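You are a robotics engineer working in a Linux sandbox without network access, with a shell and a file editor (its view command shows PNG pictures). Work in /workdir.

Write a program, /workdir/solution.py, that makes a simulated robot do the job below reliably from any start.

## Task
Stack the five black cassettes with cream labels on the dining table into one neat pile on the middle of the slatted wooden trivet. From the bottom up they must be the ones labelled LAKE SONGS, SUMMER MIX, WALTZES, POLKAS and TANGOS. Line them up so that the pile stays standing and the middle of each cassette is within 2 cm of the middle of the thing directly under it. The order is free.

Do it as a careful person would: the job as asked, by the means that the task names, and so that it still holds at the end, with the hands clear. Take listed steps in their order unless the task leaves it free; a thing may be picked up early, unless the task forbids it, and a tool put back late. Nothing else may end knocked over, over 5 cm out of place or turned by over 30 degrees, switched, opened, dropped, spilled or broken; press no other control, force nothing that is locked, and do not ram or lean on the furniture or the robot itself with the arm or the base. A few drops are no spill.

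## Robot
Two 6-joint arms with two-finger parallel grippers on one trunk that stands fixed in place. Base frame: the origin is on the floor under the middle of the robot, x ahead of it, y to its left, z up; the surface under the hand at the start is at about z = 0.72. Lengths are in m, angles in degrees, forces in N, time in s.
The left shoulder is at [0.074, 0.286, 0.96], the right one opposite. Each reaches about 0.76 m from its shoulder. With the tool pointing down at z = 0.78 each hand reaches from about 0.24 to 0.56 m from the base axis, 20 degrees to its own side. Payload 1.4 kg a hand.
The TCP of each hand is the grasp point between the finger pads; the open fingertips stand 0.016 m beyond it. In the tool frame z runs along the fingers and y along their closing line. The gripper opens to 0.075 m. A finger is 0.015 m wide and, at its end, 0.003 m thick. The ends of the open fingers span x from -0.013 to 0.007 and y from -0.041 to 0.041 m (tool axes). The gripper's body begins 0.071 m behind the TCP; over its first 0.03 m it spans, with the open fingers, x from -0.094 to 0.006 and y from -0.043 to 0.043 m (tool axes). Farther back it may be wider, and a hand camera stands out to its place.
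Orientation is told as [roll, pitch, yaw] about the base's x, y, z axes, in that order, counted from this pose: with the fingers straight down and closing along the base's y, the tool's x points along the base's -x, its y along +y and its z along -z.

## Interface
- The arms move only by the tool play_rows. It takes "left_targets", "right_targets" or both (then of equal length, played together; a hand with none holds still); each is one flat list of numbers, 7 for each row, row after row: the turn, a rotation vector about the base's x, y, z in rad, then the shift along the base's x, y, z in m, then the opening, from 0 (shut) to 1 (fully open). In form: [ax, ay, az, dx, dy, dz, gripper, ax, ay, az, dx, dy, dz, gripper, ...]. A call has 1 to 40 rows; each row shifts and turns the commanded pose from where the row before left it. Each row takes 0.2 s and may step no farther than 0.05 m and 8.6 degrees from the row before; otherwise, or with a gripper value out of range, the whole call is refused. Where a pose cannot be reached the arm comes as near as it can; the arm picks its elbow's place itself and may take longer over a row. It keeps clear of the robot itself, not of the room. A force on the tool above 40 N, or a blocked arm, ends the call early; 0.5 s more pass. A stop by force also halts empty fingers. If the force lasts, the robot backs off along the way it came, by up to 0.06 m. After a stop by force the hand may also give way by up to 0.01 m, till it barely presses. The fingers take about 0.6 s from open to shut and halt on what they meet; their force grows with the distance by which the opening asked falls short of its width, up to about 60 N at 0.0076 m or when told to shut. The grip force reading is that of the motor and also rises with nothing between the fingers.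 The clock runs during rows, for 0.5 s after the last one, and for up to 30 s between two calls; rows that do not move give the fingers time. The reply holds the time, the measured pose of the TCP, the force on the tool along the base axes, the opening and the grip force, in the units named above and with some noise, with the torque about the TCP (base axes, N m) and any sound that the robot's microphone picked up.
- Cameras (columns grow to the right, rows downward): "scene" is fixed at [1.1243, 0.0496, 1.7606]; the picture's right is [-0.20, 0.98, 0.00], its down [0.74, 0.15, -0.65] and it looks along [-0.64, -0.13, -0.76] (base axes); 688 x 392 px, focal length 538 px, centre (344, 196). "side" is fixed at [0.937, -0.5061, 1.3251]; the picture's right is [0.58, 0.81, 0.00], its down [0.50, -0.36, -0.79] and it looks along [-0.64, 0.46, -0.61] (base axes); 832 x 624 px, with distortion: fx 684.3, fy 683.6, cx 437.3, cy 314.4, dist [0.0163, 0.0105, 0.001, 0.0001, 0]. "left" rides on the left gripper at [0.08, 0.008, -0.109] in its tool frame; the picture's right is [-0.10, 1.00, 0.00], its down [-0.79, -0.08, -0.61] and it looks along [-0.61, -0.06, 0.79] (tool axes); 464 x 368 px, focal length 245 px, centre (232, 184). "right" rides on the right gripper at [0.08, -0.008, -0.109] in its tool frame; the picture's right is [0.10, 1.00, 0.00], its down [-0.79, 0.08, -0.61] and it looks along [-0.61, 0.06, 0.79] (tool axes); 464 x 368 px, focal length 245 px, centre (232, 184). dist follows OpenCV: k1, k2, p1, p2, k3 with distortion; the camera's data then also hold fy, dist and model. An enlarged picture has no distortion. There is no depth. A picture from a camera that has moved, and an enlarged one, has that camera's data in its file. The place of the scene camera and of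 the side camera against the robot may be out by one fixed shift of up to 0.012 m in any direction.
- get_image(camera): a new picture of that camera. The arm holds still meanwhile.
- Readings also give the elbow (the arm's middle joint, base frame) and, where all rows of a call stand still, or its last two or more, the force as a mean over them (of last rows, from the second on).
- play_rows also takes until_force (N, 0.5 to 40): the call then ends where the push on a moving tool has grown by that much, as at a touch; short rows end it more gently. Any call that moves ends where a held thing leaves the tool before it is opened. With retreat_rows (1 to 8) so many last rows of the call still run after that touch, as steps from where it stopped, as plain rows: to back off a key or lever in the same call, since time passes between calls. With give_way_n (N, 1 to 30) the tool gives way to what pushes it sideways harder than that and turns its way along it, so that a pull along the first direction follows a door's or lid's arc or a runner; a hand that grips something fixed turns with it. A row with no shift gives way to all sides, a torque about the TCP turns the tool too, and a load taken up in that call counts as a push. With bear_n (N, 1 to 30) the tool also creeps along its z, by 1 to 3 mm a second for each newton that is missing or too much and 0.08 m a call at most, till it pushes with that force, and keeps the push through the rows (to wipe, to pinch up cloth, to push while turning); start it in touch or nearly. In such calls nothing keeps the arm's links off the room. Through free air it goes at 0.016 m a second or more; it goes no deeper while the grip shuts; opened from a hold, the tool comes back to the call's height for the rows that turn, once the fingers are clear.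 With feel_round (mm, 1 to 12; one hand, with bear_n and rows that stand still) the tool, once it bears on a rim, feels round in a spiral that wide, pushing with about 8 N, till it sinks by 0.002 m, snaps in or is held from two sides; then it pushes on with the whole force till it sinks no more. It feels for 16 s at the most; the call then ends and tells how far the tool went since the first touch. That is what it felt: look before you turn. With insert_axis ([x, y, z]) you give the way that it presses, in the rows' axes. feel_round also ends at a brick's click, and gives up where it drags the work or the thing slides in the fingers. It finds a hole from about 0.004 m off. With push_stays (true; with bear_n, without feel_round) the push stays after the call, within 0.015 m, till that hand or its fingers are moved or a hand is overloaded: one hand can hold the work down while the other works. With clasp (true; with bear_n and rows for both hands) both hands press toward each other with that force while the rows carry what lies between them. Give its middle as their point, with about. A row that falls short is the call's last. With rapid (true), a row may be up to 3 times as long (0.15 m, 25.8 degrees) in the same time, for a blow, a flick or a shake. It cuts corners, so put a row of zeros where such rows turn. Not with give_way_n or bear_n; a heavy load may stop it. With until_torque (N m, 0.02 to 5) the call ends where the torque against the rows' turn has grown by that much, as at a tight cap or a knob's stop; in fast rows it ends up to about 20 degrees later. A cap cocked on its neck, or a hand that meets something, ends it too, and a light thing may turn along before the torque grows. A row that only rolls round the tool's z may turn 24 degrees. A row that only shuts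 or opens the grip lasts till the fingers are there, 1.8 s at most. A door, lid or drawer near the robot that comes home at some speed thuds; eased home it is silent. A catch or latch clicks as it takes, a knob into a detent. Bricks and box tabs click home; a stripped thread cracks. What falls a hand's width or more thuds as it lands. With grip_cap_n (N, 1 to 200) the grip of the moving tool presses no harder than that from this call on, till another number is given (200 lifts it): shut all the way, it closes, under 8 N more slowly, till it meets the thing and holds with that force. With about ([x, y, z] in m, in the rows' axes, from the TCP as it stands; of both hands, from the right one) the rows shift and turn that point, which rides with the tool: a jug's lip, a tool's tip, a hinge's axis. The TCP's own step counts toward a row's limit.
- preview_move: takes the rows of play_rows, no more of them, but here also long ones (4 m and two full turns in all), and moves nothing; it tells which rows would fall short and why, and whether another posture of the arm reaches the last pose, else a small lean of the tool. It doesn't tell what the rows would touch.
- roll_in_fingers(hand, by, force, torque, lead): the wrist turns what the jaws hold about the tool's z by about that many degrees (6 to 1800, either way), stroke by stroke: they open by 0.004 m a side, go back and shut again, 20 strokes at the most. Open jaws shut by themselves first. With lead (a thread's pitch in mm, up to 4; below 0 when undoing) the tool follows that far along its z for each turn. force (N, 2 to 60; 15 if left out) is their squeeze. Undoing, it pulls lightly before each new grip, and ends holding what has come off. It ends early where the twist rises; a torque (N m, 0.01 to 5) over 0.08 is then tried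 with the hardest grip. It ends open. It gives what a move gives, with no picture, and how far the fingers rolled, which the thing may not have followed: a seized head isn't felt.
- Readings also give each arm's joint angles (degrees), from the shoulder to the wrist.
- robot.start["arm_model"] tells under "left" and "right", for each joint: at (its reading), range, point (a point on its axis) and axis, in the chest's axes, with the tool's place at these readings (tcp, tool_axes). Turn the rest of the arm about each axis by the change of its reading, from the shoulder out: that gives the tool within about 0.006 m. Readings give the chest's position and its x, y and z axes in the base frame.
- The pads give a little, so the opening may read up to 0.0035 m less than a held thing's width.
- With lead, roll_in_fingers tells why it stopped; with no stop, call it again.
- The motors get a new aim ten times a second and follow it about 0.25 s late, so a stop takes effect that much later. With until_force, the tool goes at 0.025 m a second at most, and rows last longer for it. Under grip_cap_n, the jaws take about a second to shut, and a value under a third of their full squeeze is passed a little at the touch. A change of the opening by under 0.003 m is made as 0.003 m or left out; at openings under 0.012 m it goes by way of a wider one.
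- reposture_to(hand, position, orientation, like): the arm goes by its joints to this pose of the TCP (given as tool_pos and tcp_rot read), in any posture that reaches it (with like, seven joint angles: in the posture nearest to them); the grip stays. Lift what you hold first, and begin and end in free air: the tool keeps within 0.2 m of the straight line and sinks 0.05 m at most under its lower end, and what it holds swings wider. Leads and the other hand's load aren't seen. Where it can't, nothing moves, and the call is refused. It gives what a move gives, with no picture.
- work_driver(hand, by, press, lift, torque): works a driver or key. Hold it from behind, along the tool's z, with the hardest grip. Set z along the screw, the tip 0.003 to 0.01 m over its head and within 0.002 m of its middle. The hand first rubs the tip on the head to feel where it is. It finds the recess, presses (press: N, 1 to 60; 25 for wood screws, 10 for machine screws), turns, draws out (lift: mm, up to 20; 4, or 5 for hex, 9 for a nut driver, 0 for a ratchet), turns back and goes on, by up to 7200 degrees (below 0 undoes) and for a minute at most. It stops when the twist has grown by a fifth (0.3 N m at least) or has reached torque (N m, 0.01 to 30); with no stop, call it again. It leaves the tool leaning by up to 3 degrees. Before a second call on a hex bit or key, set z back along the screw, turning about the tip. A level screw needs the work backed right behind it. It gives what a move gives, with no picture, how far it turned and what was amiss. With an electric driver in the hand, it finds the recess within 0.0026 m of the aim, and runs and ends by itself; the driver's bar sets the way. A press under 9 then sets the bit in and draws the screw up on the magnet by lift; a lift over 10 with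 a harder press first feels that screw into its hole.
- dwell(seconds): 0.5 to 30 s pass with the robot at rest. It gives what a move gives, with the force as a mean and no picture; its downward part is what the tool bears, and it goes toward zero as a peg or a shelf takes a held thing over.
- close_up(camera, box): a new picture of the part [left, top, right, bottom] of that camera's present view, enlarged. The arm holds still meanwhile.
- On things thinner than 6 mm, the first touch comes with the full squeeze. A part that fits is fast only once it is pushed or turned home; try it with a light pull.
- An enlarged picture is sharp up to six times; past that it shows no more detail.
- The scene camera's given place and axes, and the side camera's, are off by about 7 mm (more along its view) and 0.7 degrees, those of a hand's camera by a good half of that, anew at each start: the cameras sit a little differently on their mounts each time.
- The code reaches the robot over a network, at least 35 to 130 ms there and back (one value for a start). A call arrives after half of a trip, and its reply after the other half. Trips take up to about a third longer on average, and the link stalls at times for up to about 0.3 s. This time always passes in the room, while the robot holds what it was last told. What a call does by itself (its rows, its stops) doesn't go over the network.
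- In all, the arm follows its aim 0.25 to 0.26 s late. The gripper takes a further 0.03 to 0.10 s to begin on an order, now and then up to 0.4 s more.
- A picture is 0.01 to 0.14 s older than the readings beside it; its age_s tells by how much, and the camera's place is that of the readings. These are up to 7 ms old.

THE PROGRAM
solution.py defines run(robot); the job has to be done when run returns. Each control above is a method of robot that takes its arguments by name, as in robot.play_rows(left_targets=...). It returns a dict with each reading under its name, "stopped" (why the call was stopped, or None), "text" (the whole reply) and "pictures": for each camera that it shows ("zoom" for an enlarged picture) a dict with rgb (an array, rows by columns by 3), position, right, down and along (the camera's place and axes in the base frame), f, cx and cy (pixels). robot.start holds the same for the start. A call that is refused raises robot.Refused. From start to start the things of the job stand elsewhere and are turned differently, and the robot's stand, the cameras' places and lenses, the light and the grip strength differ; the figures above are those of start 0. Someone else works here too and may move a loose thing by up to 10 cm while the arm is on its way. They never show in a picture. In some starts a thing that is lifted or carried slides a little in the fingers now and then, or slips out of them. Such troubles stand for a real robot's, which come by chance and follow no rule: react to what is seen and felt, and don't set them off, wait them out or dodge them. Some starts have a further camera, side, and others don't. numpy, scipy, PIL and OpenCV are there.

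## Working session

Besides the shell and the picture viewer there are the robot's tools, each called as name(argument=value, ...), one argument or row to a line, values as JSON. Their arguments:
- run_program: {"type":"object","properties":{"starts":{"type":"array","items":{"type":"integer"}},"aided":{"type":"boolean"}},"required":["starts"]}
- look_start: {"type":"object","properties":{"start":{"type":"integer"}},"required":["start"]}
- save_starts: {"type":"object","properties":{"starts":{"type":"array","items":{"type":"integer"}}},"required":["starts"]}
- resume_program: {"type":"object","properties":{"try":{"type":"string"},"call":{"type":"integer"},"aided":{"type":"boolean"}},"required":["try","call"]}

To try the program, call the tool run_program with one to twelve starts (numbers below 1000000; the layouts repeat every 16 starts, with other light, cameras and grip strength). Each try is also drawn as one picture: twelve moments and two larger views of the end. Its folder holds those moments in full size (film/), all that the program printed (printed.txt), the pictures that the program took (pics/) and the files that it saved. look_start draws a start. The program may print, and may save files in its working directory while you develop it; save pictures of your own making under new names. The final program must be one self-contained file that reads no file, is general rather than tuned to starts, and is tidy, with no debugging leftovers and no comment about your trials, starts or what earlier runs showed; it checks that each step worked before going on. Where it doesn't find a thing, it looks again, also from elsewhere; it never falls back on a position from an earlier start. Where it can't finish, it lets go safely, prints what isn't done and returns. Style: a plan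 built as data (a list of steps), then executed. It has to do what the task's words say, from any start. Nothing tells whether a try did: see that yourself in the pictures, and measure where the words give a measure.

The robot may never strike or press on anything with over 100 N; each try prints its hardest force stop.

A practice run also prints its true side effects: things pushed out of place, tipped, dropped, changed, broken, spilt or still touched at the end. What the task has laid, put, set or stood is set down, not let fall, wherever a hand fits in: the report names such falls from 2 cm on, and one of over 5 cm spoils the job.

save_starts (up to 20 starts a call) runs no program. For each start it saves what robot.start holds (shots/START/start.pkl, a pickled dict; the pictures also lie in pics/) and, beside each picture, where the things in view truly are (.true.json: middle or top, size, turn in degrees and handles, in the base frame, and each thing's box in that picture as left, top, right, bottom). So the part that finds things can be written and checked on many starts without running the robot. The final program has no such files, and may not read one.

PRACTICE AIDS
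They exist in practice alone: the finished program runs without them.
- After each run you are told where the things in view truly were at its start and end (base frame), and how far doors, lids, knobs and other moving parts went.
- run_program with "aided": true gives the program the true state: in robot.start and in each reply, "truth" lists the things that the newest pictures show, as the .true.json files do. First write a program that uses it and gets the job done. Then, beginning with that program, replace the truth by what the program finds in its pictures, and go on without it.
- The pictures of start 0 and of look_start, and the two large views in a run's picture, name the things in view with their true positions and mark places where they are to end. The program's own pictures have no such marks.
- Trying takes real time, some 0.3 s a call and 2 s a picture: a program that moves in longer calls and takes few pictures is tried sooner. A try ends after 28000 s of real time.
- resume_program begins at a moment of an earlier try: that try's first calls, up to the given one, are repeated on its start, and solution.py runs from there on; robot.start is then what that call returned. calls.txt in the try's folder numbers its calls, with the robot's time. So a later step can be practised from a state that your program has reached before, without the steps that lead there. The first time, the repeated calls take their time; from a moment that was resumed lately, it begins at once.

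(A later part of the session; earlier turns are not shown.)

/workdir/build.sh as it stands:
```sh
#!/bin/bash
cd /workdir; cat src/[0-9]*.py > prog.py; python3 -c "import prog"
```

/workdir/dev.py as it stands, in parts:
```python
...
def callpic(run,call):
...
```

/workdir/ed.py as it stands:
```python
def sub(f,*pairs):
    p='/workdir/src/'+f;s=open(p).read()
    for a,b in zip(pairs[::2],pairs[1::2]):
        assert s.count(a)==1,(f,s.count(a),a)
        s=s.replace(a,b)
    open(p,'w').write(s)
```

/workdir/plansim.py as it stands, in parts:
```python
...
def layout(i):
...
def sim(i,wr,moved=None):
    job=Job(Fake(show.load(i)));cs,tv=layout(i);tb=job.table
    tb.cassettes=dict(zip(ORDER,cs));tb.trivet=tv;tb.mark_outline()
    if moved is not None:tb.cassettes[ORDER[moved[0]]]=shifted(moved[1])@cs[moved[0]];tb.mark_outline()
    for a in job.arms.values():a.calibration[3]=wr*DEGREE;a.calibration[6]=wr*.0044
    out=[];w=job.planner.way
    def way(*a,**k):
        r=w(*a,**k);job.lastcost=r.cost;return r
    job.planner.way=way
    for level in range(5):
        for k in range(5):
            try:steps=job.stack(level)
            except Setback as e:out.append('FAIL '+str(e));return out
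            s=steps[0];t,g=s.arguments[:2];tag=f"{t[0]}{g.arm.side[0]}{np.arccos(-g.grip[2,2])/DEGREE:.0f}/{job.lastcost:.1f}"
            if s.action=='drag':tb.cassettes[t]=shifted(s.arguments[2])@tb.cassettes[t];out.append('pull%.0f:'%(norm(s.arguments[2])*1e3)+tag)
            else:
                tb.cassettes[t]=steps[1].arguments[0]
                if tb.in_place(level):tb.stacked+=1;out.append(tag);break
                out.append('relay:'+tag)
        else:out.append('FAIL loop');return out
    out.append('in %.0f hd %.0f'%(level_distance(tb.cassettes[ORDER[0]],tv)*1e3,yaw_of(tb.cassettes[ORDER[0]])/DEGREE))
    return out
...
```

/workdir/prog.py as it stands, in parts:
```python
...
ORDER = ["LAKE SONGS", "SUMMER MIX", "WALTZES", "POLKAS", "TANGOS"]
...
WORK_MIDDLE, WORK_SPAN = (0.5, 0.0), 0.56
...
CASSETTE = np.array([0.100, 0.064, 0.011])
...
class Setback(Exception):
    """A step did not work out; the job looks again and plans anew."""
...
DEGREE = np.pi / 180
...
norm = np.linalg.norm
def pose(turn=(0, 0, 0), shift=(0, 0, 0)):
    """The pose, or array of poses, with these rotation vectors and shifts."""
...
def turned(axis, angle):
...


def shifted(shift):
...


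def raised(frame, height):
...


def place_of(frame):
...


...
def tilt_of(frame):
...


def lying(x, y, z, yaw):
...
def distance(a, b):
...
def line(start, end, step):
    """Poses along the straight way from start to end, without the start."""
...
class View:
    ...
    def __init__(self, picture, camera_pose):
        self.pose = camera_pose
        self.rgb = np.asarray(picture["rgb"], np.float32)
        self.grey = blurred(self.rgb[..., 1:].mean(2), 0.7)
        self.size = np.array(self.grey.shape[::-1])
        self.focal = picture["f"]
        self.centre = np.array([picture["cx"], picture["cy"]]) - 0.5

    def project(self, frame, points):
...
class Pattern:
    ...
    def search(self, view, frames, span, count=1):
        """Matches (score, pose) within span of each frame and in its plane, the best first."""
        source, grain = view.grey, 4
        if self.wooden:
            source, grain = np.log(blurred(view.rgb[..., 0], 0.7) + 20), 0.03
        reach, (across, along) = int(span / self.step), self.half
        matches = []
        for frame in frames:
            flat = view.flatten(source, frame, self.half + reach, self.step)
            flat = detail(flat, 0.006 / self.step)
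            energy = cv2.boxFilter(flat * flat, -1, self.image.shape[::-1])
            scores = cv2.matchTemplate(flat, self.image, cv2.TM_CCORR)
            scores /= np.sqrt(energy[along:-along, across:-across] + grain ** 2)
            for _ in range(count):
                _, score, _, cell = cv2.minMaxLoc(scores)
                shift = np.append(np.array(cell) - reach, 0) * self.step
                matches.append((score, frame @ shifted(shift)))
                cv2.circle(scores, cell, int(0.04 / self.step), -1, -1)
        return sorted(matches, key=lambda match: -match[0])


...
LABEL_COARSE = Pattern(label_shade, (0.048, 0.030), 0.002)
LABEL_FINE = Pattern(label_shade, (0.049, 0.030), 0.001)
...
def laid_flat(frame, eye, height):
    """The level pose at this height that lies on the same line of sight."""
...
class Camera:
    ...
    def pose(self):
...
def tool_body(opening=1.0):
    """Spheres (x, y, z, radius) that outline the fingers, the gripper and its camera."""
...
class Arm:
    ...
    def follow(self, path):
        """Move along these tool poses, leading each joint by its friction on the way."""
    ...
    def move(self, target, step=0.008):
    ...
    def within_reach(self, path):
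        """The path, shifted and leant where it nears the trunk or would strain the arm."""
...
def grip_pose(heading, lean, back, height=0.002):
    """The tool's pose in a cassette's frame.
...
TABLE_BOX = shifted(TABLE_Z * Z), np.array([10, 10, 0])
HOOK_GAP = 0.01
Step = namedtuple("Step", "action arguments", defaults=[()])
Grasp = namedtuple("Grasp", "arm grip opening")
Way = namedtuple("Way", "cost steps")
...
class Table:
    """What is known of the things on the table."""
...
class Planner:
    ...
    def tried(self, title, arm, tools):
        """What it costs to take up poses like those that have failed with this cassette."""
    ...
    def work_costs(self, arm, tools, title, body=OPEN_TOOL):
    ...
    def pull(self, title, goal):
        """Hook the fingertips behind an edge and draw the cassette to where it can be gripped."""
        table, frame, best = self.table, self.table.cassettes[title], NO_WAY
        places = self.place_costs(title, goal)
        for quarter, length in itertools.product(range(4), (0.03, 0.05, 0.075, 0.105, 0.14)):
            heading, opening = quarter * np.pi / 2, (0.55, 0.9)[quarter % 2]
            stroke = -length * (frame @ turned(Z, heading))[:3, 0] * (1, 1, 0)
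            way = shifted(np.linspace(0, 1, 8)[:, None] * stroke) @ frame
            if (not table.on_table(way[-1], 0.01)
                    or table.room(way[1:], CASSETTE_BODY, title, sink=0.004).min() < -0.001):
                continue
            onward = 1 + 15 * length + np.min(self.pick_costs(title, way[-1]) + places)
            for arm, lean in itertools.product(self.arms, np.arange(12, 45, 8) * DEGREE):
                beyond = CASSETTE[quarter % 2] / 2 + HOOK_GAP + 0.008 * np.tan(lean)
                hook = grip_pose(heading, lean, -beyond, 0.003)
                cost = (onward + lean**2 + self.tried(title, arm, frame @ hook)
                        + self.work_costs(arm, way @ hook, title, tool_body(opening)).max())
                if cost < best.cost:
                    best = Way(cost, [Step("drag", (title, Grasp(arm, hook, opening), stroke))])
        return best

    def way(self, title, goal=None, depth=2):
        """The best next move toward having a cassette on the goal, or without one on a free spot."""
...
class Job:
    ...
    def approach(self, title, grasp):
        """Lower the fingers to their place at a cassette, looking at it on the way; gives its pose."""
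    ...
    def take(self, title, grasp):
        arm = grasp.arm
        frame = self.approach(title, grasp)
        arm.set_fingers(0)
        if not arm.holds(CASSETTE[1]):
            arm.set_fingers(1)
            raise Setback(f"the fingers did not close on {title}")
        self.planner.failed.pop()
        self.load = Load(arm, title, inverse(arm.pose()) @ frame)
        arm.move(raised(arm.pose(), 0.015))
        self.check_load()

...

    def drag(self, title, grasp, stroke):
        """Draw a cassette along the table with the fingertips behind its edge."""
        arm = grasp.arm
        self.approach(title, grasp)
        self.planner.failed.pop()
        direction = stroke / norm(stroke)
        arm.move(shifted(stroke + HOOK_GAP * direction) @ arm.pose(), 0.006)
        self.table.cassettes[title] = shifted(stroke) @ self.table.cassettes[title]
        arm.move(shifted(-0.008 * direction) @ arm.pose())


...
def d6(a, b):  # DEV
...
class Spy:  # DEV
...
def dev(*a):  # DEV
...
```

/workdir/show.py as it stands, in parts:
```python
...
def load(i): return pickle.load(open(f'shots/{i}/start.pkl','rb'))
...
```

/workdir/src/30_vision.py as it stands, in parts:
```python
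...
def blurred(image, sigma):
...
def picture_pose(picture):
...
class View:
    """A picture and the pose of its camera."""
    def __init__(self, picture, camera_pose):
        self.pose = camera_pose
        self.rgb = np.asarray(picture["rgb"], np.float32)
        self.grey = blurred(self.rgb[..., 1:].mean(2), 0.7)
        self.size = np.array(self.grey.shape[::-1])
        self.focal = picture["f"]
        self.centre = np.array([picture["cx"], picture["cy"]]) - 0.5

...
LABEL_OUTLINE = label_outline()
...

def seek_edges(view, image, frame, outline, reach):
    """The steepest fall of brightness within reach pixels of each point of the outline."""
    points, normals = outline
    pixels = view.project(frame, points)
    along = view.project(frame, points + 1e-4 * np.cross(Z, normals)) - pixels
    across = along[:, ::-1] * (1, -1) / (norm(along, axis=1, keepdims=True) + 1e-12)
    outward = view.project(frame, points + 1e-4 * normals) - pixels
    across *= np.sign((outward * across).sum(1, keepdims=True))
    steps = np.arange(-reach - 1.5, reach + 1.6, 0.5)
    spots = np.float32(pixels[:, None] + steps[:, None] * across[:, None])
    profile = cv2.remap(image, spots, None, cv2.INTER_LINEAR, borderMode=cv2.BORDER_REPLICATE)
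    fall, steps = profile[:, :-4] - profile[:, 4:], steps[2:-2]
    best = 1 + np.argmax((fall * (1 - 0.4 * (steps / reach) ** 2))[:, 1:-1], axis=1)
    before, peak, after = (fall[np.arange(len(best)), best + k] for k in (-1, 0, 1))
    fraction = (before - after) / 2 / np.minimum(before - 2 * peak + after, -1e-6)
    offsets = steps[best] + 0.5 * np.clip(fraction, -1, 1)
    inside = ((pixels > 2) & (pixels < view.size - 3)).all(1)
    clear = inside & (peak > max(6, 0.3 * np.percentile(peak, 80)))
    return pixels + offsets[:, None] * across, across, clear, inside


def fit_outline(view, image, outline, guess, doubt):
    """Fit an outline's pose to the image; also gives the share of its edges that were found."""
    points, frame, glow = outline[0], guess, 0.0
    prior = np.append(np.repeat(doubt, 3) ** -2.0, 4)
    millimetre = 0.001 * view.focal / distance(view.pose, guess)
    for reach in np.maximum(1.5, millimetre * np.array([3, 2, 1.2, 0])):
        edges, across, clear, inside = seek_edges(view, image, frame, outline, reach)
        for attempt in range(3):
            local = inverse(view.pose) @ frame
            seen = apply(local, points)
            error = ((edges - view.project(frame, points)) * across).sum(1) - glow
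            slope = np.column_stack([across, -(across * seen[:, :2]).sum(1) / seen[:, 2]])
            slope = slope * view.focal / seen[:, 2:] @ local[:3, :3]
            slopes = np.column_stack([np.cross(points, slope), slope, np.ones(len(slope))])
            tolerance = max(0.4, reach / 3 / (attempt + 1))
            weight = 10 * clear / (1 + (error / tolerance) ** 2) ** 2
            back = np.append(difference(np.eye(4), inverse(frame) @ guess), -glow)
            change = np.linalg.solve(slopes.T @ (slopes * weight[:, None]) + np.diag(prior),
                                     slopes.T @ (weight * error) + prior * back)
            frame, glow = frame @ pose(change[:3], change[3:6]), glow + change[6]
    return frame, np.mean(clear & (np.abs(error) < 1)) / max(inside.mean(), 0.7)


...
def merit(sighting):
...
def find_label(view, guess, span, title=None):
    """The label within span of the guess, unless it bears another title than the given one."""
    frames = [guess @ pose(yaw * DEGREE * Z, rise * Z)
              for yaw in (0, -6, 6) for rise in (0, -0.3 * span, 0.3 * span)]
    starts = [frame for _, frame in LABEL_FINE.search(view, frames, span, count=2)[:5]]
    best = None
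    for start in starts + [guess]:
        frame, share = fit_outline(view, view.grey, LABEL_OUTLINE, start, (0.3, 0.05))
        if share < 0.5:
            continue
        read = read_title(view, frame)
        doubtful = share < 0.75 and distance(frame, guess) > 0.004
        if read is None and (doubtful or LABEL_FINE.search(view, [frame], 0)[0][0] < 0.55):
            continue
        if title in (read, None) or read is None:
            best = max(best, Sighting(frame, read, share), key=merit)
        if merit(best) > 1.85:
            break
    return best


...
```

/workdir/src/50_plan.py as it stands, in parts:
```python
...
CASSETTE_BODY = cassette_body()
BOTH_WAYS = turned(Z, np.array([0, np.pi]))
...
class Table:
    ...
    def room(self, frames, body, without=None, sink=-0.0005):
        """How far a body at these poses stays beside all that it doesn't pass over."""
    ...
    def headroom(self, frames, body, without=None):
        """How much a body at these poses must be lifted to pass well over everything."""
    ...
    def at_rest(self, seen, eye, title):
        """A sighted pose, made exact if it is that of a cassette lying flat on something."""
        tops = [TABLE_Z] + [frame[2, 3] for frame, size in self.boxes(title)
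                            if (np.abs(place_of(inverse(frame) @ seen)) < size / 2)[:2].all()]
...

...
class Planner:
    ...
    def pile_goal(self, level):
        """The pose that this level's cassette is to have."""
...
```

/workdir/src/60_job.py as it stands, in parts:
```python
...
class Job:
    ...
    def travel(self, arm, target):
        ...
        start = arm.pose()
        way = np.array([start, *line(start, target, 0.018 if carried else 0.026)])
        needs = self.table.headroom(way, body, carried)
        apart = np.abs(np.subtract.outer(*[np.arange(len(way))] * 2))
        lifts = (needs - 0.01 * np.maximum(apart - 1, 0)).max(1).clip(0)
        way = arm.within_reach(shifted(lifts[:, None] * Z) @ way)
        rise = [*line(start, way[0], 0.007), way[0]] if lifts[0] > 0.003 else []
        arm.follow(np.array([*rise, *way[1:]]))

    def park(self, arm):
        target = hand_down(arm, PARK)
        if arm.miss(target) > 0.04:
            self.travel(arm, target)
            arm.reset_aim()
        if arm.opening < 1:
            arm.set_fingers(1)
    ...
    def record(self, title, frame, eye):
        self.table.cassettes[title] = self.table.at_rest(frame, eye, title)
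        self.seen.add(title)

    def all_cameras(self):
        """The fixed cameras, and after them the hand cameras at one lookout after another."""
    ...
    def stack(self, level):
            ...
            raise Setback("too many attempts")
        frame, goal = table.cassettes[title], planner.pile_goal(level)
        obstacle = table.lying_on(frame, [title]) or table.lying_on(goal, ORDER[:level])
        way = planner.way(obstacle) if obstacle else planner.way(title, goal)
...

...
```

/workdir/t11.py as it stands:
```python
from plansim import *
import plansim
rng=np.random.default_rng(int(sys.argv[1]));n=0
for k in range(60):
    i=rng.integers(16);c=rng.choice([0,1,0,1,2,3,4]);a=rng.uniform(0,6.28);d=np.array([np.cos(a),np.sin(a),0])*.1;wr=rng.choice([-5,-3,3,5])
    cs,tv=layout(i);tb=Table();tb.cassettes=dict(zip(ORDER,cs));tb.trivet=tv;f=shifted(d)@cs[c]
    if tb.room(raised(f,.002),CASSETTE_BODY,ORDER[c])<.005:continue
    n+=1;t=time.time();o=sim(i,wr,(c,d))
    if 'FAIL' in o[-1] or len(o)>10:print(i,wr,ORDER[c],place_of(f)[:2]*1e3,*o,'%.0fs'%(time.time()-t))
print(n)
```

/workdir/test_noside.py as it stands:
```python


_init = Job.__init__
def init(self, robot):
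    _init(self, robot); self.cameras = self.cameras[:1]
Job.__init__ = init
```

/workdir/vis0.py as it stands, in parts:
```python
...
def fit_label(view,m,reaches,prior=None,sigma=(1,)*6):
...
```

View /workdir/pics/a.png

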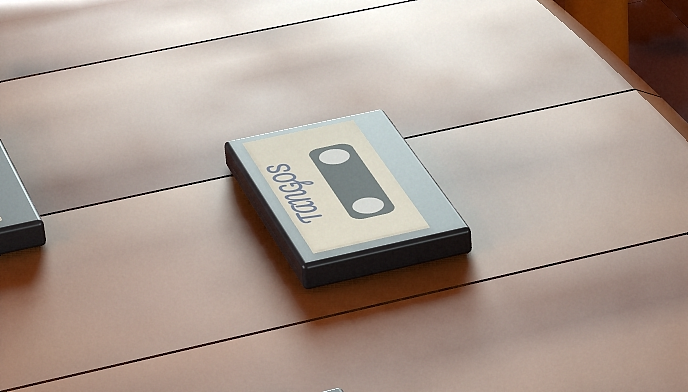

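```bash
cd /workdir && cat > /tmp/e.py <<'E'
import sys;sys.path.insert(0,'/workdir')
from ed import sub
sub('30_vision.py',
'''        self.size = np.array(self.grey.shape[::-1])
''','''        self.cream = blurred(2 * self.rgb[..., 0] - self.rgb[..., 2], 0.7)  # bluish glare stays dark
        self.size = np.array(self.grey.shape[::-1])
''',
'''def seek_edges(view, image, frame, outline, reach):
    """The steepest fall of brightness within reach pixels of each point of the outline."""
    points, normals = outline
''','''def seek_edges(view, frame, reach):
    """The steepest fall of brightness within reach pixels of each point of the label's outline."""
    points, normals = LABEL_OUTLINE
''',
'cv2.remap(image, spots,','cv2.remap(view.cream, spots,',
'''def fit_outline(view, image, outline, guess, doubt):
    """Fit an outline's pose to the image; also gives the share of its edges that were found."""
    points, frame, glow = outline[0], guess, 0.0
    prior = np.append(np.repeat(doubt, 3) ** -2.0, 4)
''','''def fit_label(view, guess):
    """Fit a label's pose to the picture; also gives the share of its edges that were found."""
    points, frame, glow = LABEL_OUTLINE[0], guess, 0.0
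    prior = np.repeat([0.3, 0.05, 0.5], (3, 3, 1)) ** -2
''',
'seek_edges(view, image, frame, outline, reach)\n        for','seek_edges(view, frame, reach)\n        for',
'fit_outline(view, view.grey, LABEL_OUTLINE, start, (0.3, 0.05))','fit_label(view, start)')
sub('50_plan.py',
'''        """A sighted pose, made exact if it is that of a cassette lying flat on something."""
''','''        """A sighted pose, brought down if it floats, and made exact if it lies flat on something."""
        ray = (place_of(seen) - eye) / norm(place_of(seen) - eye)
        while ray[2] < 0 and self.room(raised(seen, -0.005), CASSETTE_BODY, title) > 0:
            seen = shifted(0.003 * ray) @ seen
''')
sub('60_job.py',
'''        needs = self.table.headroom(way, body, carried)
        apart = np.abs(np.subtract.outer(*[np.arange(len(way))] * 2))
        lifts = (needs - 0.01 * np.maximum(apart - 1, 0)).max(1).clip(0)
        way = arm.within_reach(shifted(lifts[:, None] * Z) @ way)
        rise = [*line(start, way[0], 0.007), way[0]] if lifts[0] > 0.003 else []
''','''        apart = np.abs(np.subtract.outer(*[np.arange(len(way))] * 2))
        for _ in range(4):
            needs = self.table.headroom(way, body, carried)
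            lifts = (needs - 0.01 * np.maximum(apart - 1, 0)).max(1).clip(0)
            way = arm.within_reach(shifted(lifts[:, None] * Z) @ way)
            if self.table.headroom(way, body, carried).max() < 0.008:
                break
        else:
            raise Setback(f"the {arm.side} arm has no clear way to its place")
        dev("      travel", _, round(self.table.headroom(way, body, carried).max(), 4))  # DEV
        rise = [*line(start, way[0], 0.007), way[0]] if distance(start, way[0]) > 0.003 else []
''',
'''        self.seen.add(title)

''','''        dev("      record", title, d6(frame, self.table.cassettes[title]), place_of(self.table.cassettes[title]) * 1e3, round(tilt_of(frame) / DEGREE, 1))  # DEV
        self.seen.add(title)

''',
'''        frame, goal = table.cassettes[title], planner.pile_goal(level)
''','''        __import__("pickle").dump((vars(table), [a.calibration for a in self.arms.values()], planner.failed), open(f"state{Spy.calls}.pkl", "wb"))  # DEV
        frame, goal = table.cassettes[title], planner.pile_goal(level)
''')
E
python3 /tmp/e.py && ./build.sh && cat > t25.py <<'E'
from plansim import *
data=pickle.load(open('/tmp/gl.pkl','rb'))
def ld(f):
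    j=json.load(open(f[:-4]+'.json'));j['rgb']=np.array(Image.open(f).convert('RGB'));return j
for i,cam,k,f,c,p,sh,t in data:
    j=ld(f);v=View(j,picture_pose(j))
    s=max([find_label(v,c@b,.025) for b in BOTH_WAYS],key=merit)
    if merit(s)<1.95 or distance(s.pose,p)>.002:print(i,cam,k,f,merit(s),s and d6(c,s.pose),s and d6(p,s.pose))
for call in (258,263,279):
    p=callpic('020_start4',call);v=View(p,picture_pose(p))
    s=max([find_label(v,lying(x,y,.745,-172*DEGREE)@turned(Y,t*DEGREE),.03) for x in(.58,.6) for y in(-.106,-.08) for t in(-10,0,10)],key=merit)
    print(merit(s),place_of(s.pose)*1e3,tilt_of(s.pose)/DEGREE)
E
python3 t25.py
```

```text
4 scene 4 runs/015_start4/pics/009_zoom.png 0 None None
1.5296610169491527 [623.2 -51.9 778. ] 13.615126728900766Traceback (most recent call last):
  File "/workdir/t25.py", line 12, in <module>
    print(merit(s),place_of(s.pose)*1e3,tilt_of(s.pose)/DEGREE)
                            ^^^^^^
AttributeError: 'NoneType' object has no attribute 'pose'
```

```bash
cd /workdir && cat > t26.py <<'E'
from plansim import *
import prog
data=pickle.load(open('/tmp/gl.pkl','rb'))
def ld(f):
    j=json.load(open(f[:-4]+'.json'));j['rgb']=np.array(Image.open(f).convert('RGB'));return j
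mixes=[(0,.5,.5),(1,0,0),(1,1,-1),(2,0,-1)]
for mix in mixes:
    sc=[]
    for i,cam,k,f,c,p,sh,t in data:
        j=ld(f);v=View(j,picture_pose(j));v.grey=blurred(v.rgb@np.float32(mix),.7)
        g=laid_flat(p,place_of(v.pose),.731) if sh<.9 else p
        sc.append(LABEL_FINE.search(v,[g],.002)[0][0])
    tr=[];fa=[]
    for i in range(16):
        s=show.load(i);cs,tv=layout(i)
        for cam in('scene','side'):
            if cam not in s['pictures']:continue
            j=s['pictures'][cam];v=View(j,picture_pose(j));v.grey=blurred(v.rgb@np.float32(mix),.7)
            flat=lying(*WORK_MIDDLE,.731,0)@turned(Z,np.arange(0,360,10)*DEGREE)
            m=LABEL_COARSE.search(v,flat,WORK_SPAN,count=5)
            for c in cs:tr.append(max([a for a,f in m if distance(f,c)<.035]+[0]))
            fa.append(max([a for a,f in m if min(distance(f,c) for c in cs)>.07]+[0]))
    print(mix,'fine',np.sort(sc)[:6]*100,np.median(sc),'coarse true',np.sort(tr)[:22]*100,np.median(tr),'false',np.percentile(fa,[50,90,100])*100)
E
python3 t26.py
```

```text
(0, 0.5, 0.5) fine [42.6 66.7 67.4 72.8 73.  76.7] 0.8657623827457428 coarse true [ 0.   0.  35.1 36.  44.2 50.3 51.5 54.9 59.7 63.4 63.5 63.7 66.5 67.2 67.8 68.6 69.2 70.5 71.2 71.6 71.9 73.1] 0.820953756570816 false [45.1 50.1 58.2]
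(1, 0, 0) fine [58.1 72.3 73.5 73.9 75.8 76.7] 0.8384894132614136 coarse true [ 0.   0.   0.  27.4 50.6 52.1 61.7 62.5 65.5 69.  69.9 70.2 71.5 71.7 71.9 72.  74.1 74.4 74.8 75.2 75.2 75.5] 0.8298647105693817 false [48.4 51.8 59.9]
(1, 1, -1) fine [62.8 70.9 71.9 72.1 72.2 72.7] 0.8017557263374329 coarse true [ 0.   0.   0.   0.  27.9 52.8 61.4 63.6 65.7 67.  69.4 69.4 70.4 72.1 72.1 72.6 73.2 73.5 73.5 73.8 73.9 74.3] 0.8158568143844604 false [50.8 52.9 60.8]
(2, 0, -1) fine [68.3 71.  71.8 72.  72.2 72.2] 0.7968666553497314 coarse true [ 0.   0.   0.  28.6 52.9 54.1 66.2 68.6 69.  70.5 70.6 72.7 72.8 73.2 73.4 73.8 73.8 74.4 75.1 75.2 75.4 75.6] 0.812012106180191 false [52.  54.2 60. ]
```

```bash
cd /workdir && cat > /tmp/e.py <<'E'
import sys;sys.path.insert(0,'/workdir')
from ed import sub
sub('30_vision.py',
'''        self.grey = blurred(self.rgb[..., 1:].mean(2), 0.7)
''','',
'self.grey.shape','self.cream.shape',
'source, grain = view.grey, 4','source, grain = view.cream, 4')
E
python3 /tmp/e.py && ./build.sh && grep -n grey prog.py; sed -i 's/    print(merit(s),place_of(s.pose)\*1e3,tilt_of(s.pose)\/DEGREE)/    print(merit(s),s and (place_of(s.pose)*1e3,tilt_of(s.pose)\/DEGREE))/' t25.py; python3 t25.py
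```

```text
4 scene 4 runs/015_start4/pics/009_zoom.png 1.9745762711864407 [ 5.9 -5.3 -2.7]mm [0.4 0.2 0.4]deg [ -30.3 -107.1  -64.3]mm [-1.7 -0.6  0.8]deg
1.5296610169491527 (array([623.2, -51.9, 778. ]), np.float64(13.615126728900766))
0 None
1.5805084745762712 (array([611.6, -38.1, 786.3]), np.float64(11.810978398073386))
```

```bash
cd /workdir && cat > t27.py <<'E'
from plansim import *
p=callpic('020_start4',279);v=View(p,picture_pose(p))
s=max([find_label(v,lying(x,y,.745,-172*DEGREE)@turned(Y,t*DEGREE),.03) for x in(.58,.6) for y in(-.106,-.08) for t in(-10,0,10)],key=merit)
eye=place_of(v.pose);ray=(place_of(s.pose)-eye);ray/=norm(ray)
for d in (0,.03,.06,.09,.12):
    g=shifted(d*ray)@s.pose;f,sh=fit_label(v,g);print(d,LABEL_FINE.search(v,[g],.002)[0][0],sh,place_of(f)*1e3,tilt_of(f)/DEGREE)
im=np.dstack([np.clip(v.cream*.8,0,255)]*3).astype(np.uint8)
a=v.rgb.astype(np.uint8).copy()
for q in v.project(s.pose,LABEL_OUTLINE[0]):cv2.circle(a,tuple(np.int32(q+.5)),1,(255,0,0),-1)
for q in v.project(f,LABEL_OUTLINE[0]):cv2.circle(a,tuple(np.int32(q+.5)),1,(0,160,0),-1)
Image.fromarray(np.hstack([a,im])).save('pics/a.png')
print(v.rgb[150:290:6,250])
E
python3 t27.py
```

```text
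0 0.43327152729034424 0.597457627118644 [611.7 -36.9 787.1] 11.886135844439279
0.03 0.5030441880226135 0.597457627118644 [611.7 -36.9 787.1] 11.884988712479446
0.06 0.5520839691162109 0.635593220338983 [ 604.7 -109.2  739.6] 11.771721810698248
0.09 0.5687101483345032 0.635593220338983 [ 604.7 -109.1  739.7] 11.774356532876583
0.12 0.5334271192550659 0.635593220338983 [ 604.7 -109.3  739.6] 11.759327883381276
[[181. 139. 119.]
 [176. 137. 117.]
 [175. 134. 116.]
 [175. 138. 119.]
 [252. 255. 253.]
 [254. 254. 242.]
 [255. 255. 244.]
 [179. 190. 199.]
 [254. 254. 242.]
 [255. 255. 255.]
 [148. 160. 160.]
 [147. 158. 158.]
 [151. 161. 161.]
 [147. 157. 158.]
 [255. 255. 240.]
 [233. 235. 222.]
 [243. 252. 253.]
 [254. 254. 255.]
 [255. 255. 255.]
 [ 50.  51.  54.]
 [ 39.  40.  42.]
 [ 40.  40.  42.]
 [ 39.  39.  38.]
 [ 42.  41.  40.]]
```

View /workdir/pics/a.png

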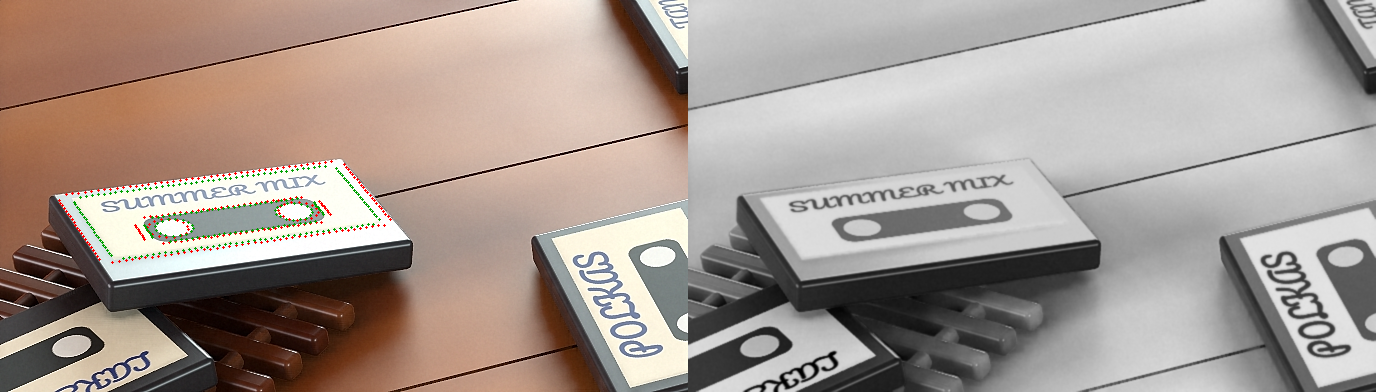

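```bash
cd /workdir && cat > /tmp/e.py <<'E'
import sys;sys.path.insert(0,'/workdir')
from ed import sub
sub('50_plan.py',
'''        """Hook the fingertips behind an edge and draw the cassette to where it can be gripped."""
''','''        """Draw the cassette to where it can be gripped, by its far edge or else by pressing on its top."""
''',
'''            stroke = -length * (frame @ turned(Z, heading))[:3, 0] * (1, 1, 0)
            way = shifted(np.linspace(0, 1, 8)[:, None] * stroke) @ frame
''','''            half, inward = CASSETTE[quarter % 2] / 2, (frame @ turned(Z, heading))[:3, 0] * (-1, -1, 0)
            stroke = length * inward
            way = shifted(np.linspace(0, 1, 8)[:, None] * stroke) @ frame
''',
'''            for arm, lean in itertools.product(self.arms, np.arange(12, 45, 8) * DEGREE):
                beyond = CASSETTE[quarter % 2] / 2 + HOOK_GAP + 0.008 * np.tan(lean)
                hook = grip_pose(heading, lean, -beyond, 0.003)
                cost = (onward + lean**2 + self.tried(title, arm, frame @ hook)
                        + self.work_costs(arm, way @ hook, title, tool_body(opening)).max())
                if cost < best.cost:
                    best = Way(cost, [Step("drag", (title, Grasp(arm, hook, opening), stroke))])
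        return best
''','''            for arm, lean in itertools.product(self.arms, np.arange(12, 45, 8) * DEGREE):
                hook = grip_pose(heading, lean, -half - 0.01 - 0.008 * np.tan(lean), 0.003)
                press = grip_pose(heading, lean, half - 0.025, CASSETTE[2] + 0.003)
                for grip, engage, risk in ((hook, 0.01 * inward, HOOKRISK), (press, -0.01 * Z, 4)):
                    cost = (onward + risk + lean**2 + self.tried(title, arm, frame @ grip)
                            + self.work_costs(arm, way @ grip, title, tool_body(opening)).max())
                    if cost < best.cost:
                        best = Way(cost, [Step("drag", (title, Grasp(arm, grip, opening), engage, stroke))])
        return best
''',
'HOOK_GAP = 0.01\n','HOOKRISK = 0\n')
sub('60_job.py',
'''    def drag(self, title, grasp, stroke):
        """Draw a cassette along the table with the fingertips behind its edge."""
''','''    def drag(self, title, grasp, engage, stroke):
        """Shift the fingertips into touch with a cassette, draw it along the table and ease off."""
''',
'''        direction = stroke / norm(stroke)
        arm.move(shifted(stroke + HOOK_GAP * direction) @ arm.pose(), 0.006)
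        self.table.cassettes[title] = shifted(stroke) @ self.table.cassettes[title]
        arm.move(shifted(-0.008 * direction) @ arm.pose())
''','''        stops = shifted([0 * Z, engage, engage + stroke, 0.2 * engage + stroke]) @ arm.pose()
        self.table.cassettes[title] = shifted(stroke) @ self.table.cassettes[title]
        arm.follow(np.vstack([line(start, end, 0.006) for start, end in zip(stops[:2], stops[1:])]))
        dev("   dragged", d6(stops[2], arm.pose()), arm.reply[arm.side + "_ft_force"])  # DEV
        arm.move(stops[3])
''')
E
python3 /tmp/e.py && ./build.sh && sed -i "s/shifted(s.arguments\[2\])@tb.cassettes\[t\];out.append('pull%.0f:'%(norm(s.arguments\[2\])\*1e3)+tag)/shifted(s.arguments[3])@tb.cassettes[t];out.append(('PRESS%.0f:' if s.arguments[2][2] else 'pull%.0f:')%(norm(s.arguments[3])*1e3)+tag)/" plansim.py && (for s in 1 2 3; do OMP_NUM_THREADS=1 timeout 550 python3 t11.py $s > /tmp/o$s.txt 2>&1 & done; wait; cat /tmp/o[123].txt | cut -c1-250); (cat prog.py; echo "HOOKRISK = 20") > solution.py
```

```text
7 -5 SUMMER MIX [ 708.1 -329.9] pull75:Ll36/8.9 Ll48/6.4 FAIL there is no way to move SUMMER MIX 3s
8 5 WALTZES [174.2 122. ] Ll44/3.5 Sr28/1.1 FAIL there is no way to move WALTZES 2s
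44
8 -3 WALTZES [168.8 107.2] pull30:Ll28/4.0 Ll44/2.3 Sr32/1.4 FAIL there is no way to move WALTZES 3s
13 -5 SUMMER MIX [ 708.6 -304.7] pull30:Ll28/5.5 Ll44/3.8 FAIL there is no way to move SUMMER MIX 3s
8 -3 TANGOS [ 183.8 -208.5] pull30:Ll28/4.0 Ll44/2.3 Sr32/1.4 Wr32/1.2 Pr36/1.3 FAIL there is no way to move TANGOS 2s
8 5 WALTZES [182.  135.8] Ll44/3.5 Sr28/1.1 FAIL there is no way to move WALTZES 2s
13 -5 SUMMER MIX [ 712.9 -360.4] pull30:Ll28/5.5 Ll44/3.8 FAIL there is no way to move SUMMER MIX 2s
44
50
```

run_program(
  starts=[39,44,36,45],
)

```text
start 39: the program ran to its end; ended at 480 s after 386 calls; force stops 0; side effects: none; picture: runs/021_start39/film.png
truly, at the start (base frame, m): cassette middle [0.583, 0.26, 0.725], turned -90.0 degrees; slatted trivet middle [0.682, 0.013, 0.724], turned 144.0 degrees; cassette middle [0.613, -0.299, 0.725], turned -90.0 degrees; cassette middle [0.482, 0.097, 0.725], turned -90.0 degrees; cassette middle [0.392, -0.065, 0.725], turned -90.0 degrees; cassette middle [0.421, -0.268, 0.725], turned -90.0 degrees
truly, at the end (base frame, m): cassette middle [0.684, 0.01, 0.733], turned -24.0 degrees; slatted trivet middle [0.682, 0.013, 0.724], turned 144.0 degrees; cassette middle [0.687, 0.01, 0.744], turned 156.0 degrees; cassette middle [0.687, 0.01, 0.755], turned -24.0 degrees; cassette middle [0.685, 0.009, 0.766], turned -24.0 degrees; cassette middle [0.685, 0.01, 0.777], turned 156.0 degrees
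take: the right arm was stopped: stopped in row 4 (right hand): the held thing left the tool; the commanded pose is now the measured one
put: the left arm was stopped: stopped in row 13 (left hand): the held thing left the tool; the commanded pose is now the measured one
All five cassettes are stacked.

start 44: the program ran to its end; ended at 297 s after 236 calls; force stops 0; side effects: none; picture: runs/021_start44/film.png
truly, at the start (base frame, m): cassette middle [0.605, 0.268, 0.725], turned -90.0 degrees; slatted trivet middle [0.66, 0.016, 0.724], turned 32.0 degrees; cassette middle [0.544, -0.21, 0.725], turned -90.0 degrees; cassette middle [0.399, 0.235, 0.725], turned -90.0 degrees; cassette middle [0.37, 0.054, 0.725], turned -90.0 degrees; cassette middle [0.39, -0.084, 0.725], turned -90.0 degrees
truly, at the end (base frame, m): cassette middle [0.659, 0.015, 0.733], turned 0.0 degrees; slatted trivet middle [0.66, 0.016, 0.724], turned 32.0 degrees; cassette middle [0.658, 0.017, 0.744], turned -180.0 degrees; cassette middle [0.66, 0.016, 0.755], turned 180.0 degrees; cassette middle [0.66, 0.013, 0.766], turned 0.0 degrees; cassette middle [0.662, 0.01, 0.777], turned -1.0 degrees
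All five cassettes are stacked.

start 36: the program ran to its end; ended at 406 s after 351 calls; force stops 0; side effects: none; picture: runs/021_start36/film.png
truly, at the start (base frame, m): cassette middle [0.546, 0.268, 0.725], turned -90.0 degrees; slatted trivet middle [0.67, -0.052, 0.724], turned -137.0 degrees; cassette middle [0.542, -0.27, 0.725], turned -90.0 degrees; cassette middle [0.378, 0.098, 0.725], turned -90.0 degrees; cassette middle [0.477, -0.023, 0.725], turned -90.0 degrees; cassette middle [0.402, -0.201, 0.725], turned -90.0 degrees
truly, at the end (base frame, m): cassette middle [0.673, -0.053, 0.733], turned 20.0 degrees; slatted trivet middle [0.67, -0.052, 0.724], turned -137.0 degrees; cassette middle [0.675, -0.054, 0.744], turned -159.0 degrees; cassette middle [0.677, -0.053, 0.755], turned -160.0 degrees; cassette middle [0.677, -0.054, 0.766], turned -160.0 degrees; cassette middle [0.675, -0.054, 0.777], turned -160.0 degrees
take: SUMMER MIX is not where it was
put: the right arm was stopped: stopped in row 14 (right hand): the held thing left the tool; the commanded pose is now the measured one
All five cassettes are stacked.

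start 45: the program ran to its end; ended at 317 s after 261 calls; force stops 0; side effects: none; picture: runs/021_start45/film.png
truly, at the start (base frame, m): cassette middle [0.55, 0.324, 0.725], turned -90.0 degrees; slatted trivet middle [0.593, -0.013, 0.724], turned -163.0 degrees; cassette middle [0.615, -0.34, 0.725], turned -90.0 degrees; cassette middle [0.423, 0.146, 0.725], turned -90.0 degrees; cassette middle [0.393, -0.017, 0.725], turned -90.0 degrees; cassette middle [0.403, -0.139, 0.725], turned -90.0 degrees
truly, at the end (base frame, m): cassette middle [0.592, -0.015, 0.733], turned 179.0 degrees; slatted trivet middle [0.593, -0.013, 0.724], turned -163.0 degrees; cassette middle [0.592, -0.015, 0.744], turned -1.0 degrees; cassette middle [0.594, -0.015, 0.755], turned 179.0 degrees; cassette middle [0.595, -0.014, 0.766], turned 180.0 degrees; cassette middle [0.595, -0.012, 0.777], turned 180.0 degrees
take: WALTZES is not where it was
All five cassettes are stacked.
```

```bash
cd /workdir && for d in runs/021*; do echo == $d; grep -E "way|approach|dragged|SETBACK|FORCE|BLIND" $d/dev.txt | cut -c1-150; done; cat runs/021*/dev.txt | grep travel | awk '{print $3}' | sort | uniq -c;  cat runs/021*/dev.txt | grep travel | awk '{print $4}' | sort -n | tail -5; cat runs/021*/dev.txt | grep -E "guide|load" | awk '{for(i=3;i<=NF;i++) if($i ~ /^[0-9.]+$/){print $2, int($i*10)/10; break}}' | sort | uniq -c
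```

```text
== runs/021_start36
56    way LAKE SONGS None 8.08 ['take', 'put'] heading 20 inward 0.0
56    approach LAKE SONGS left lean 20 [-0.8  0.   7.7]
92    way LAKE SONGS None 2.19 ['take', 'put'] heading 20 inward 0.0
92    approach LAKE SONGS right lean 48 [-20.5   0.    5.4]
130    way SUMMER MIX None 3.74 ['take', 'put'] heading 20 inward 0.0031
130    approach SUMMER MIX right lean 44 [31.5 -0.   6. ]
139 SETBACK take SUMMER MIX is not where it was 
160    way SUMMER MIX None 10.17 ['drag'] heading 20 inward 0.003
160    approach SUMMER MIX right lean 36 [ -0.  -12.4  18.9]
175    dragged [10.3  1.8  6.7]mm [ 0.5 -2.4 -0.3]deg [1.9, -0.9, 1.9]
185    way SUMMER MIX None 3.57 ['take', 'put'] heading 20 inward 0.003
185    approach SUMMER MIX right lean 44 [31.5 -0.   6. ]
218    way WALTZES None 2.27 ['take', 'put'] heading -160 inward 0.004
218    approach WALTZES right lean 48 [20.5 -0.   5.4]
251    way POLKAS None 2.34 ['take', 'put'] heading -160 inward 0.0051
251    approach POLKAS right lean 48 [20.5 -0.   5.4]
268 SETBACK put the right arm was stopped: stopped in row 14 (right hand): the held thing left the tool; the commanded pose is now the measured one 
288    way POLKAS None 2.63 ['take', 'put'] heading -160 inward 0.0051
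288    approach POLKAS right lean 48 [32.5 -0.   5.4]
321    way TANGOS None 2.55 ['take', 'put'] heading -160 inward 0.0052
321    approach TANGOS right lean 48 [20.5 -0.   5.4]
== runs/021_start39
53    way LAKE SONGS None 11.15 ['drag'] heading -25 inward 0.0
53    approach LAKE SONGS left lean 20 [-0.  -7.8 19.7]
67    dragged [13.9 -1.7  7.3]mm [-0.4 -2.8  0. ]deg [2.7, 0.0, 2.3]
77    way LAKE SONGS None 6.66 ['take', 'put'] heading -25 inward 0.0
77    approach LAKE SONGS left lean 48 [-32.5   0.    5.4]
105    FORCE 14.1
115    way SUMMER MIX None 12.97 ['drag'] heading -25 inward 0.0036
115    approach SUMMER MIX right lean 28 [ -0.  -10.1  19.5]
129    dragged [12.4 -0.5  7.8]mm [-0.2 -2.7  0. ]deg [3.2, 0.6, 1.6]
139    way SUMMER MIX None 7.51 ['take', 'put'] heading -25 inward 0.0036
139    approach SUMMER MIX right lean 20 [ 0.8 -0.   7.7]
153 SETBACK take the right arm was stopped: stopped in row 4 (right hand): the held thing left the tool; the commanded pose is now the measured one 
162    way SUMMER MIX None 7.45 ['take', 'put'] heading -25 inward 0.0036
162    approach SUMMER MIX right lean 20 [ 0.8 -0.   7.7]
193    way SUMMER MIX None 3.66 ['take', 'put'] heading -25 inward 0.0036
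193    approach SUMMER MIX left lean 48 [43.5 -0.   5.4]
232    way WALTZES None 3.84 ['take', 'put'] heading 156 inward 0.005
232    approach WALTZES left lean 48 [-43.5   0.    5.4]
263    way POLKAS None 3.91 ['take', 'put'] heading -24 inward 0.0049
263    approach POLKAS left lean 48 [-43.5   0.    5.4]
291    way TANGOS None 6.65 ['take', 'put'] heading -24 inward 0.0043
291    approach TANGOS right lean 12 [-1.6  0.   7.7]
323    way TANGOS None 3.96 ['take', 'put'] heading -24 inward 0.0043
323    approach TANGOS left lean 48 [43.5 -0.   5.4]
339 SETBACK put the left arm was stopped: stopped in row 13 (left hand): the held thing left the tool; the commanded pose is now the measured one 
357    way TANGOS None 3.96 ['take', 'put'] heading -24 inward 0.0043
357    approach TANGOS left lean 48 [43.5 -0.   5.4]
== runs/021_start44
54    way LAKE SONGS None 11.34 ['drag'] heading 0 inward 0.004
54    approach LAKE SONGS left lean 28 [ -0.  -10.1  19.5]
68    dragged [11.   1.6  8.3]mm [-0.1 -2.4  0.2]deg [-1.9, -0.3, 1.2]
78    way LAKE SONGS None 5.82 ['take', 'put'] heading 0 inward 0.004
78    approach LAKE SONGS left lean 48 [-20.5   0.    5.4]
112    way SUMMER MIX None 5.53 ['take', 'put'] heading 0 inward 0.0016
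112    approach SUMMER MIX right lean 48 [43.5 -0.   5.4]
144    way WALTZES None 4.74 ['take', 'put'] heading -180 inward 0.0013
144    approach WALTZES right lean 48 [43.5 -0.   5.4]
176    way POLKAS None 3.38 ['take', 'put'] heading -180 inward 0.0009
176    approach POLKAS left lean 48 [-43.5   0.    5.4]
205    way TANGOS None 3.49 ['take', 'put'] heading 0 inward 0.0024
205    approach TANGOS left lean 48 [-43.5   0.    5.4]
== runs/021_start45
56    way LAKE SONGS None 3.75 ['take', 'put'] heading 0 inward 0.0
56    approach LAKE SONGS left lean 44 [ 7.5 -0.   6. ]
91    way SUMMER MIX None 8.2 ['drag'] heading 180 inward 0.0015
91    approach SUMMER MIX right lean 28 [ -0.  -10.1  19.5]
102    dragged [13.8 -0.9  8.4]mm [-0.2 -2.8 -0.1]deg [3.9, -0.1, 1.8]
112    way SUMMER MIX None 2.16 ['take', 'put'] heading 180 inward 0.0015
112    approach SUMMER MIX right lean 40 [-6.5  0.   6.5]
144    way WALTZES None 1.59 ['take', 'put'] heading 0 inward 0.0016
144    approach WALTZES right lean 40 [18.5 -0.   6.5]
153 SETBACK take WALTZES is not where it was 
173    way WALTZES None 1.59 ['take', 'put'] heading 0 inward 0.0016
173    approach WALTZES right lean 40 [18.5 -0.   6.5]
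201    way POLKAS None 1.6 ['take', 'put'] heading 180 inward 0.0014
201    approach POLKAS right lean 40 [18.5 -0.   6.5]
229    way TANGOS None 1.62 ['take', 'put'] heading -180 inward 0.0011
229    approach TANGOS right lean 40 [18.5 -0.   6.5]
    172 0
0.0
0.0
0.0
0.0
0.0
      6 guide 1.7
      1 guide 1.8
     15 guide 1.9
     66 guide 2
     12 load 0
      1 load 0.5
      4 load 0.6
      4 load 0.8
      6 load 1.6
      3 load 1.7
      4 load 1.8
      8 load 1.9
      6 load 2
```

```bash
cd /workdir && grep -h -A12 dragged runs/021*/dev.txt | grep -E "record (SUMMER|LAKE)" | cut -c1-120; cat > /tmp/e.py <<'E'
import sys;sys.path.insert(0,'/workdir')
from ed import sub
sub('50_plan.py','0.01 * inward, HOOKRISK), (press, -0.01 * Z, 4)','0.01 * inward, 0), (press, -0.01 * Z, 3)','HOOKRISK = 0\n','')
sub('60_job.py','''        self.approach(title, grasp)
        self.planner.failed.pop()
''','''        self.approach(title, grasp)
''')
E
python3 /tmp/e.py && ./build.sh && cp prog.py solution.py && cat > t28.py <<'E'
from plansim import *
import plansim
rng=np.random.default_rng(int(sys.argv[1]));n=0;t0=time.time();worst=[]
while time.time()-t0<500:
    e=rng.uniform(.14,.28);y0=rng.uniform(-.08,.08);tb=Table()
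    tb.trivet=lying(e+rng.uniform(.35,.43),y0+rng.uniform(-.08,.05),.728,rng.uniform(0,6.28))
    for t in ORDER:
        while 1:
            f=lying(e+rng.uniform(.1,.37),y0+rng.uniform(-.36,.33),.731,(-90+rng.normal()*float(sys.argv[2]))*DEGREE)
            if min(np.hypot(f[0,3]-.074,f[1,3]-s) for s in(.286,-.286))<.56 and tb.room(raised(f,.002),CASSETTE_BODY)>.012:break
        tb.cassettes[t]=f
    cs=list(tb.cassettes.values());plansim.layout=lambda i:(cs,tb.trivet)
    wr=rng.choice([-6,-3,0,3,6]);t=time.time();o=sim(0,wr);n+=1
    if 'FAIL' in o[-1] or len(o)>12:print(wr,place_of(tb.trivet)[:2]*1e3,np.array([place_of(c)[:2]*1e3 for c in cs]).ravel().astype(int),*o,'%.0fs'%(time.time()-t),flush=True)
print(n)
E
(OMP_NUM_THREADS=1 timeout 570 python3 t28.py 1 0 > /tmp/o1.txt 2>&1 & OMP_NUM_THREADS=1 timeout 570 python3 t28.py 2 40 > /tmp/o2.txt 2>&1; wait; cat /tmp/o[12].txt | cut -c1-330)
```

```text
184       record SUMMER MIX [-0.  0. -0.]mm [ 0.2 -0.1  0. ]deg [ 536.1 -246.9  731. ] 0.2
185       record LAKE SONGS [ 0.2 -0.2  0.4]mm [-0.1 -0.  -0. ]deg [674.  -59.5 739. ] 0.1
76       record SUMMER MIX [ 0. -0.  0.]mm [ 0.1 -0.3  0. ]deg [ 616.8 -303.6  731. ] 0.3
77       record LAKE SONGS [-0.2  0.3 -0.4]mm [ 0.2  0.1 -0. ]deg [545.7 259.9 731. ] 0.2
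80       record LAKE SONGS [-0.3  0.6 -0.8]mm [ 0.2  0.1 -0. ]deg [545.7 259.9 731. ] 0.2
138       record SUMMER MIX [ 0.1 -0.   0.2]mm [ 0.  -0.2  0. ]deg [ 552.6 -304.3  731. ] 0.2
139       record LAKE SONGS [-0.1  0.2 -0.6]mm [-0.1  0.3 -0. ]deg [689.4   8.  739. ] 0.3
143       record SUMMER MIX [-0.  -0.1 -0.1]mm [ 0.  0. -0.]deg [ 552.8 -304.3  731. ] 0.0
77       record SUMMER MIX [-0.2 -0.2 -0.4]mm [-0.1 -0.  -0. ]deg [ 541.5 -220.2  731. ] 0.1
78       record LAKE SONGS [-0.1  0.  -0.3]mm [ 0.1 -0.1  0. ]deg [559.9 265.1 731. ] 0.2
81       record LAKE SONGS [-0.   0.  -0.1]mm [ 0.  -0.1  0. ]deg [559.9 265.1 731. ] 0.1
111       record SUMMER MIX [-0.1 -0.  -0.1]mm [ 0.  -0.1  0. ]deg [ 548.5 -341.6  731. ] 0.1
112       record LAKE SONGS [-1.   0.4 -1.1]mm [-0.   0.1 -0. ]deg [589.  -13.5 739. ] 0.1
115       record SUMMER MIX [-0.1 -0.  -0.1]mm [ 0.  -0.1  0. ]deg [ 548.5 -341.6  731. ] 0.1
471
-6 [693.9  11.8] [ 402  -94  574  312  493 -235  507  120  599 -313] FAIL there is no way to move LAKE SONGS 1s
358
```

```bash
cd /workdir && python3 -c "
from ed import sub
sub('50_plan.py','for inward in (0, 0.004, 0.008) for','for inward in (0, 0.004, 0.008, 0.011) for')" && ./build.sh && cat prog.py test_drop.py test_noside.py > solution.py
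```

```text
(no output)
```

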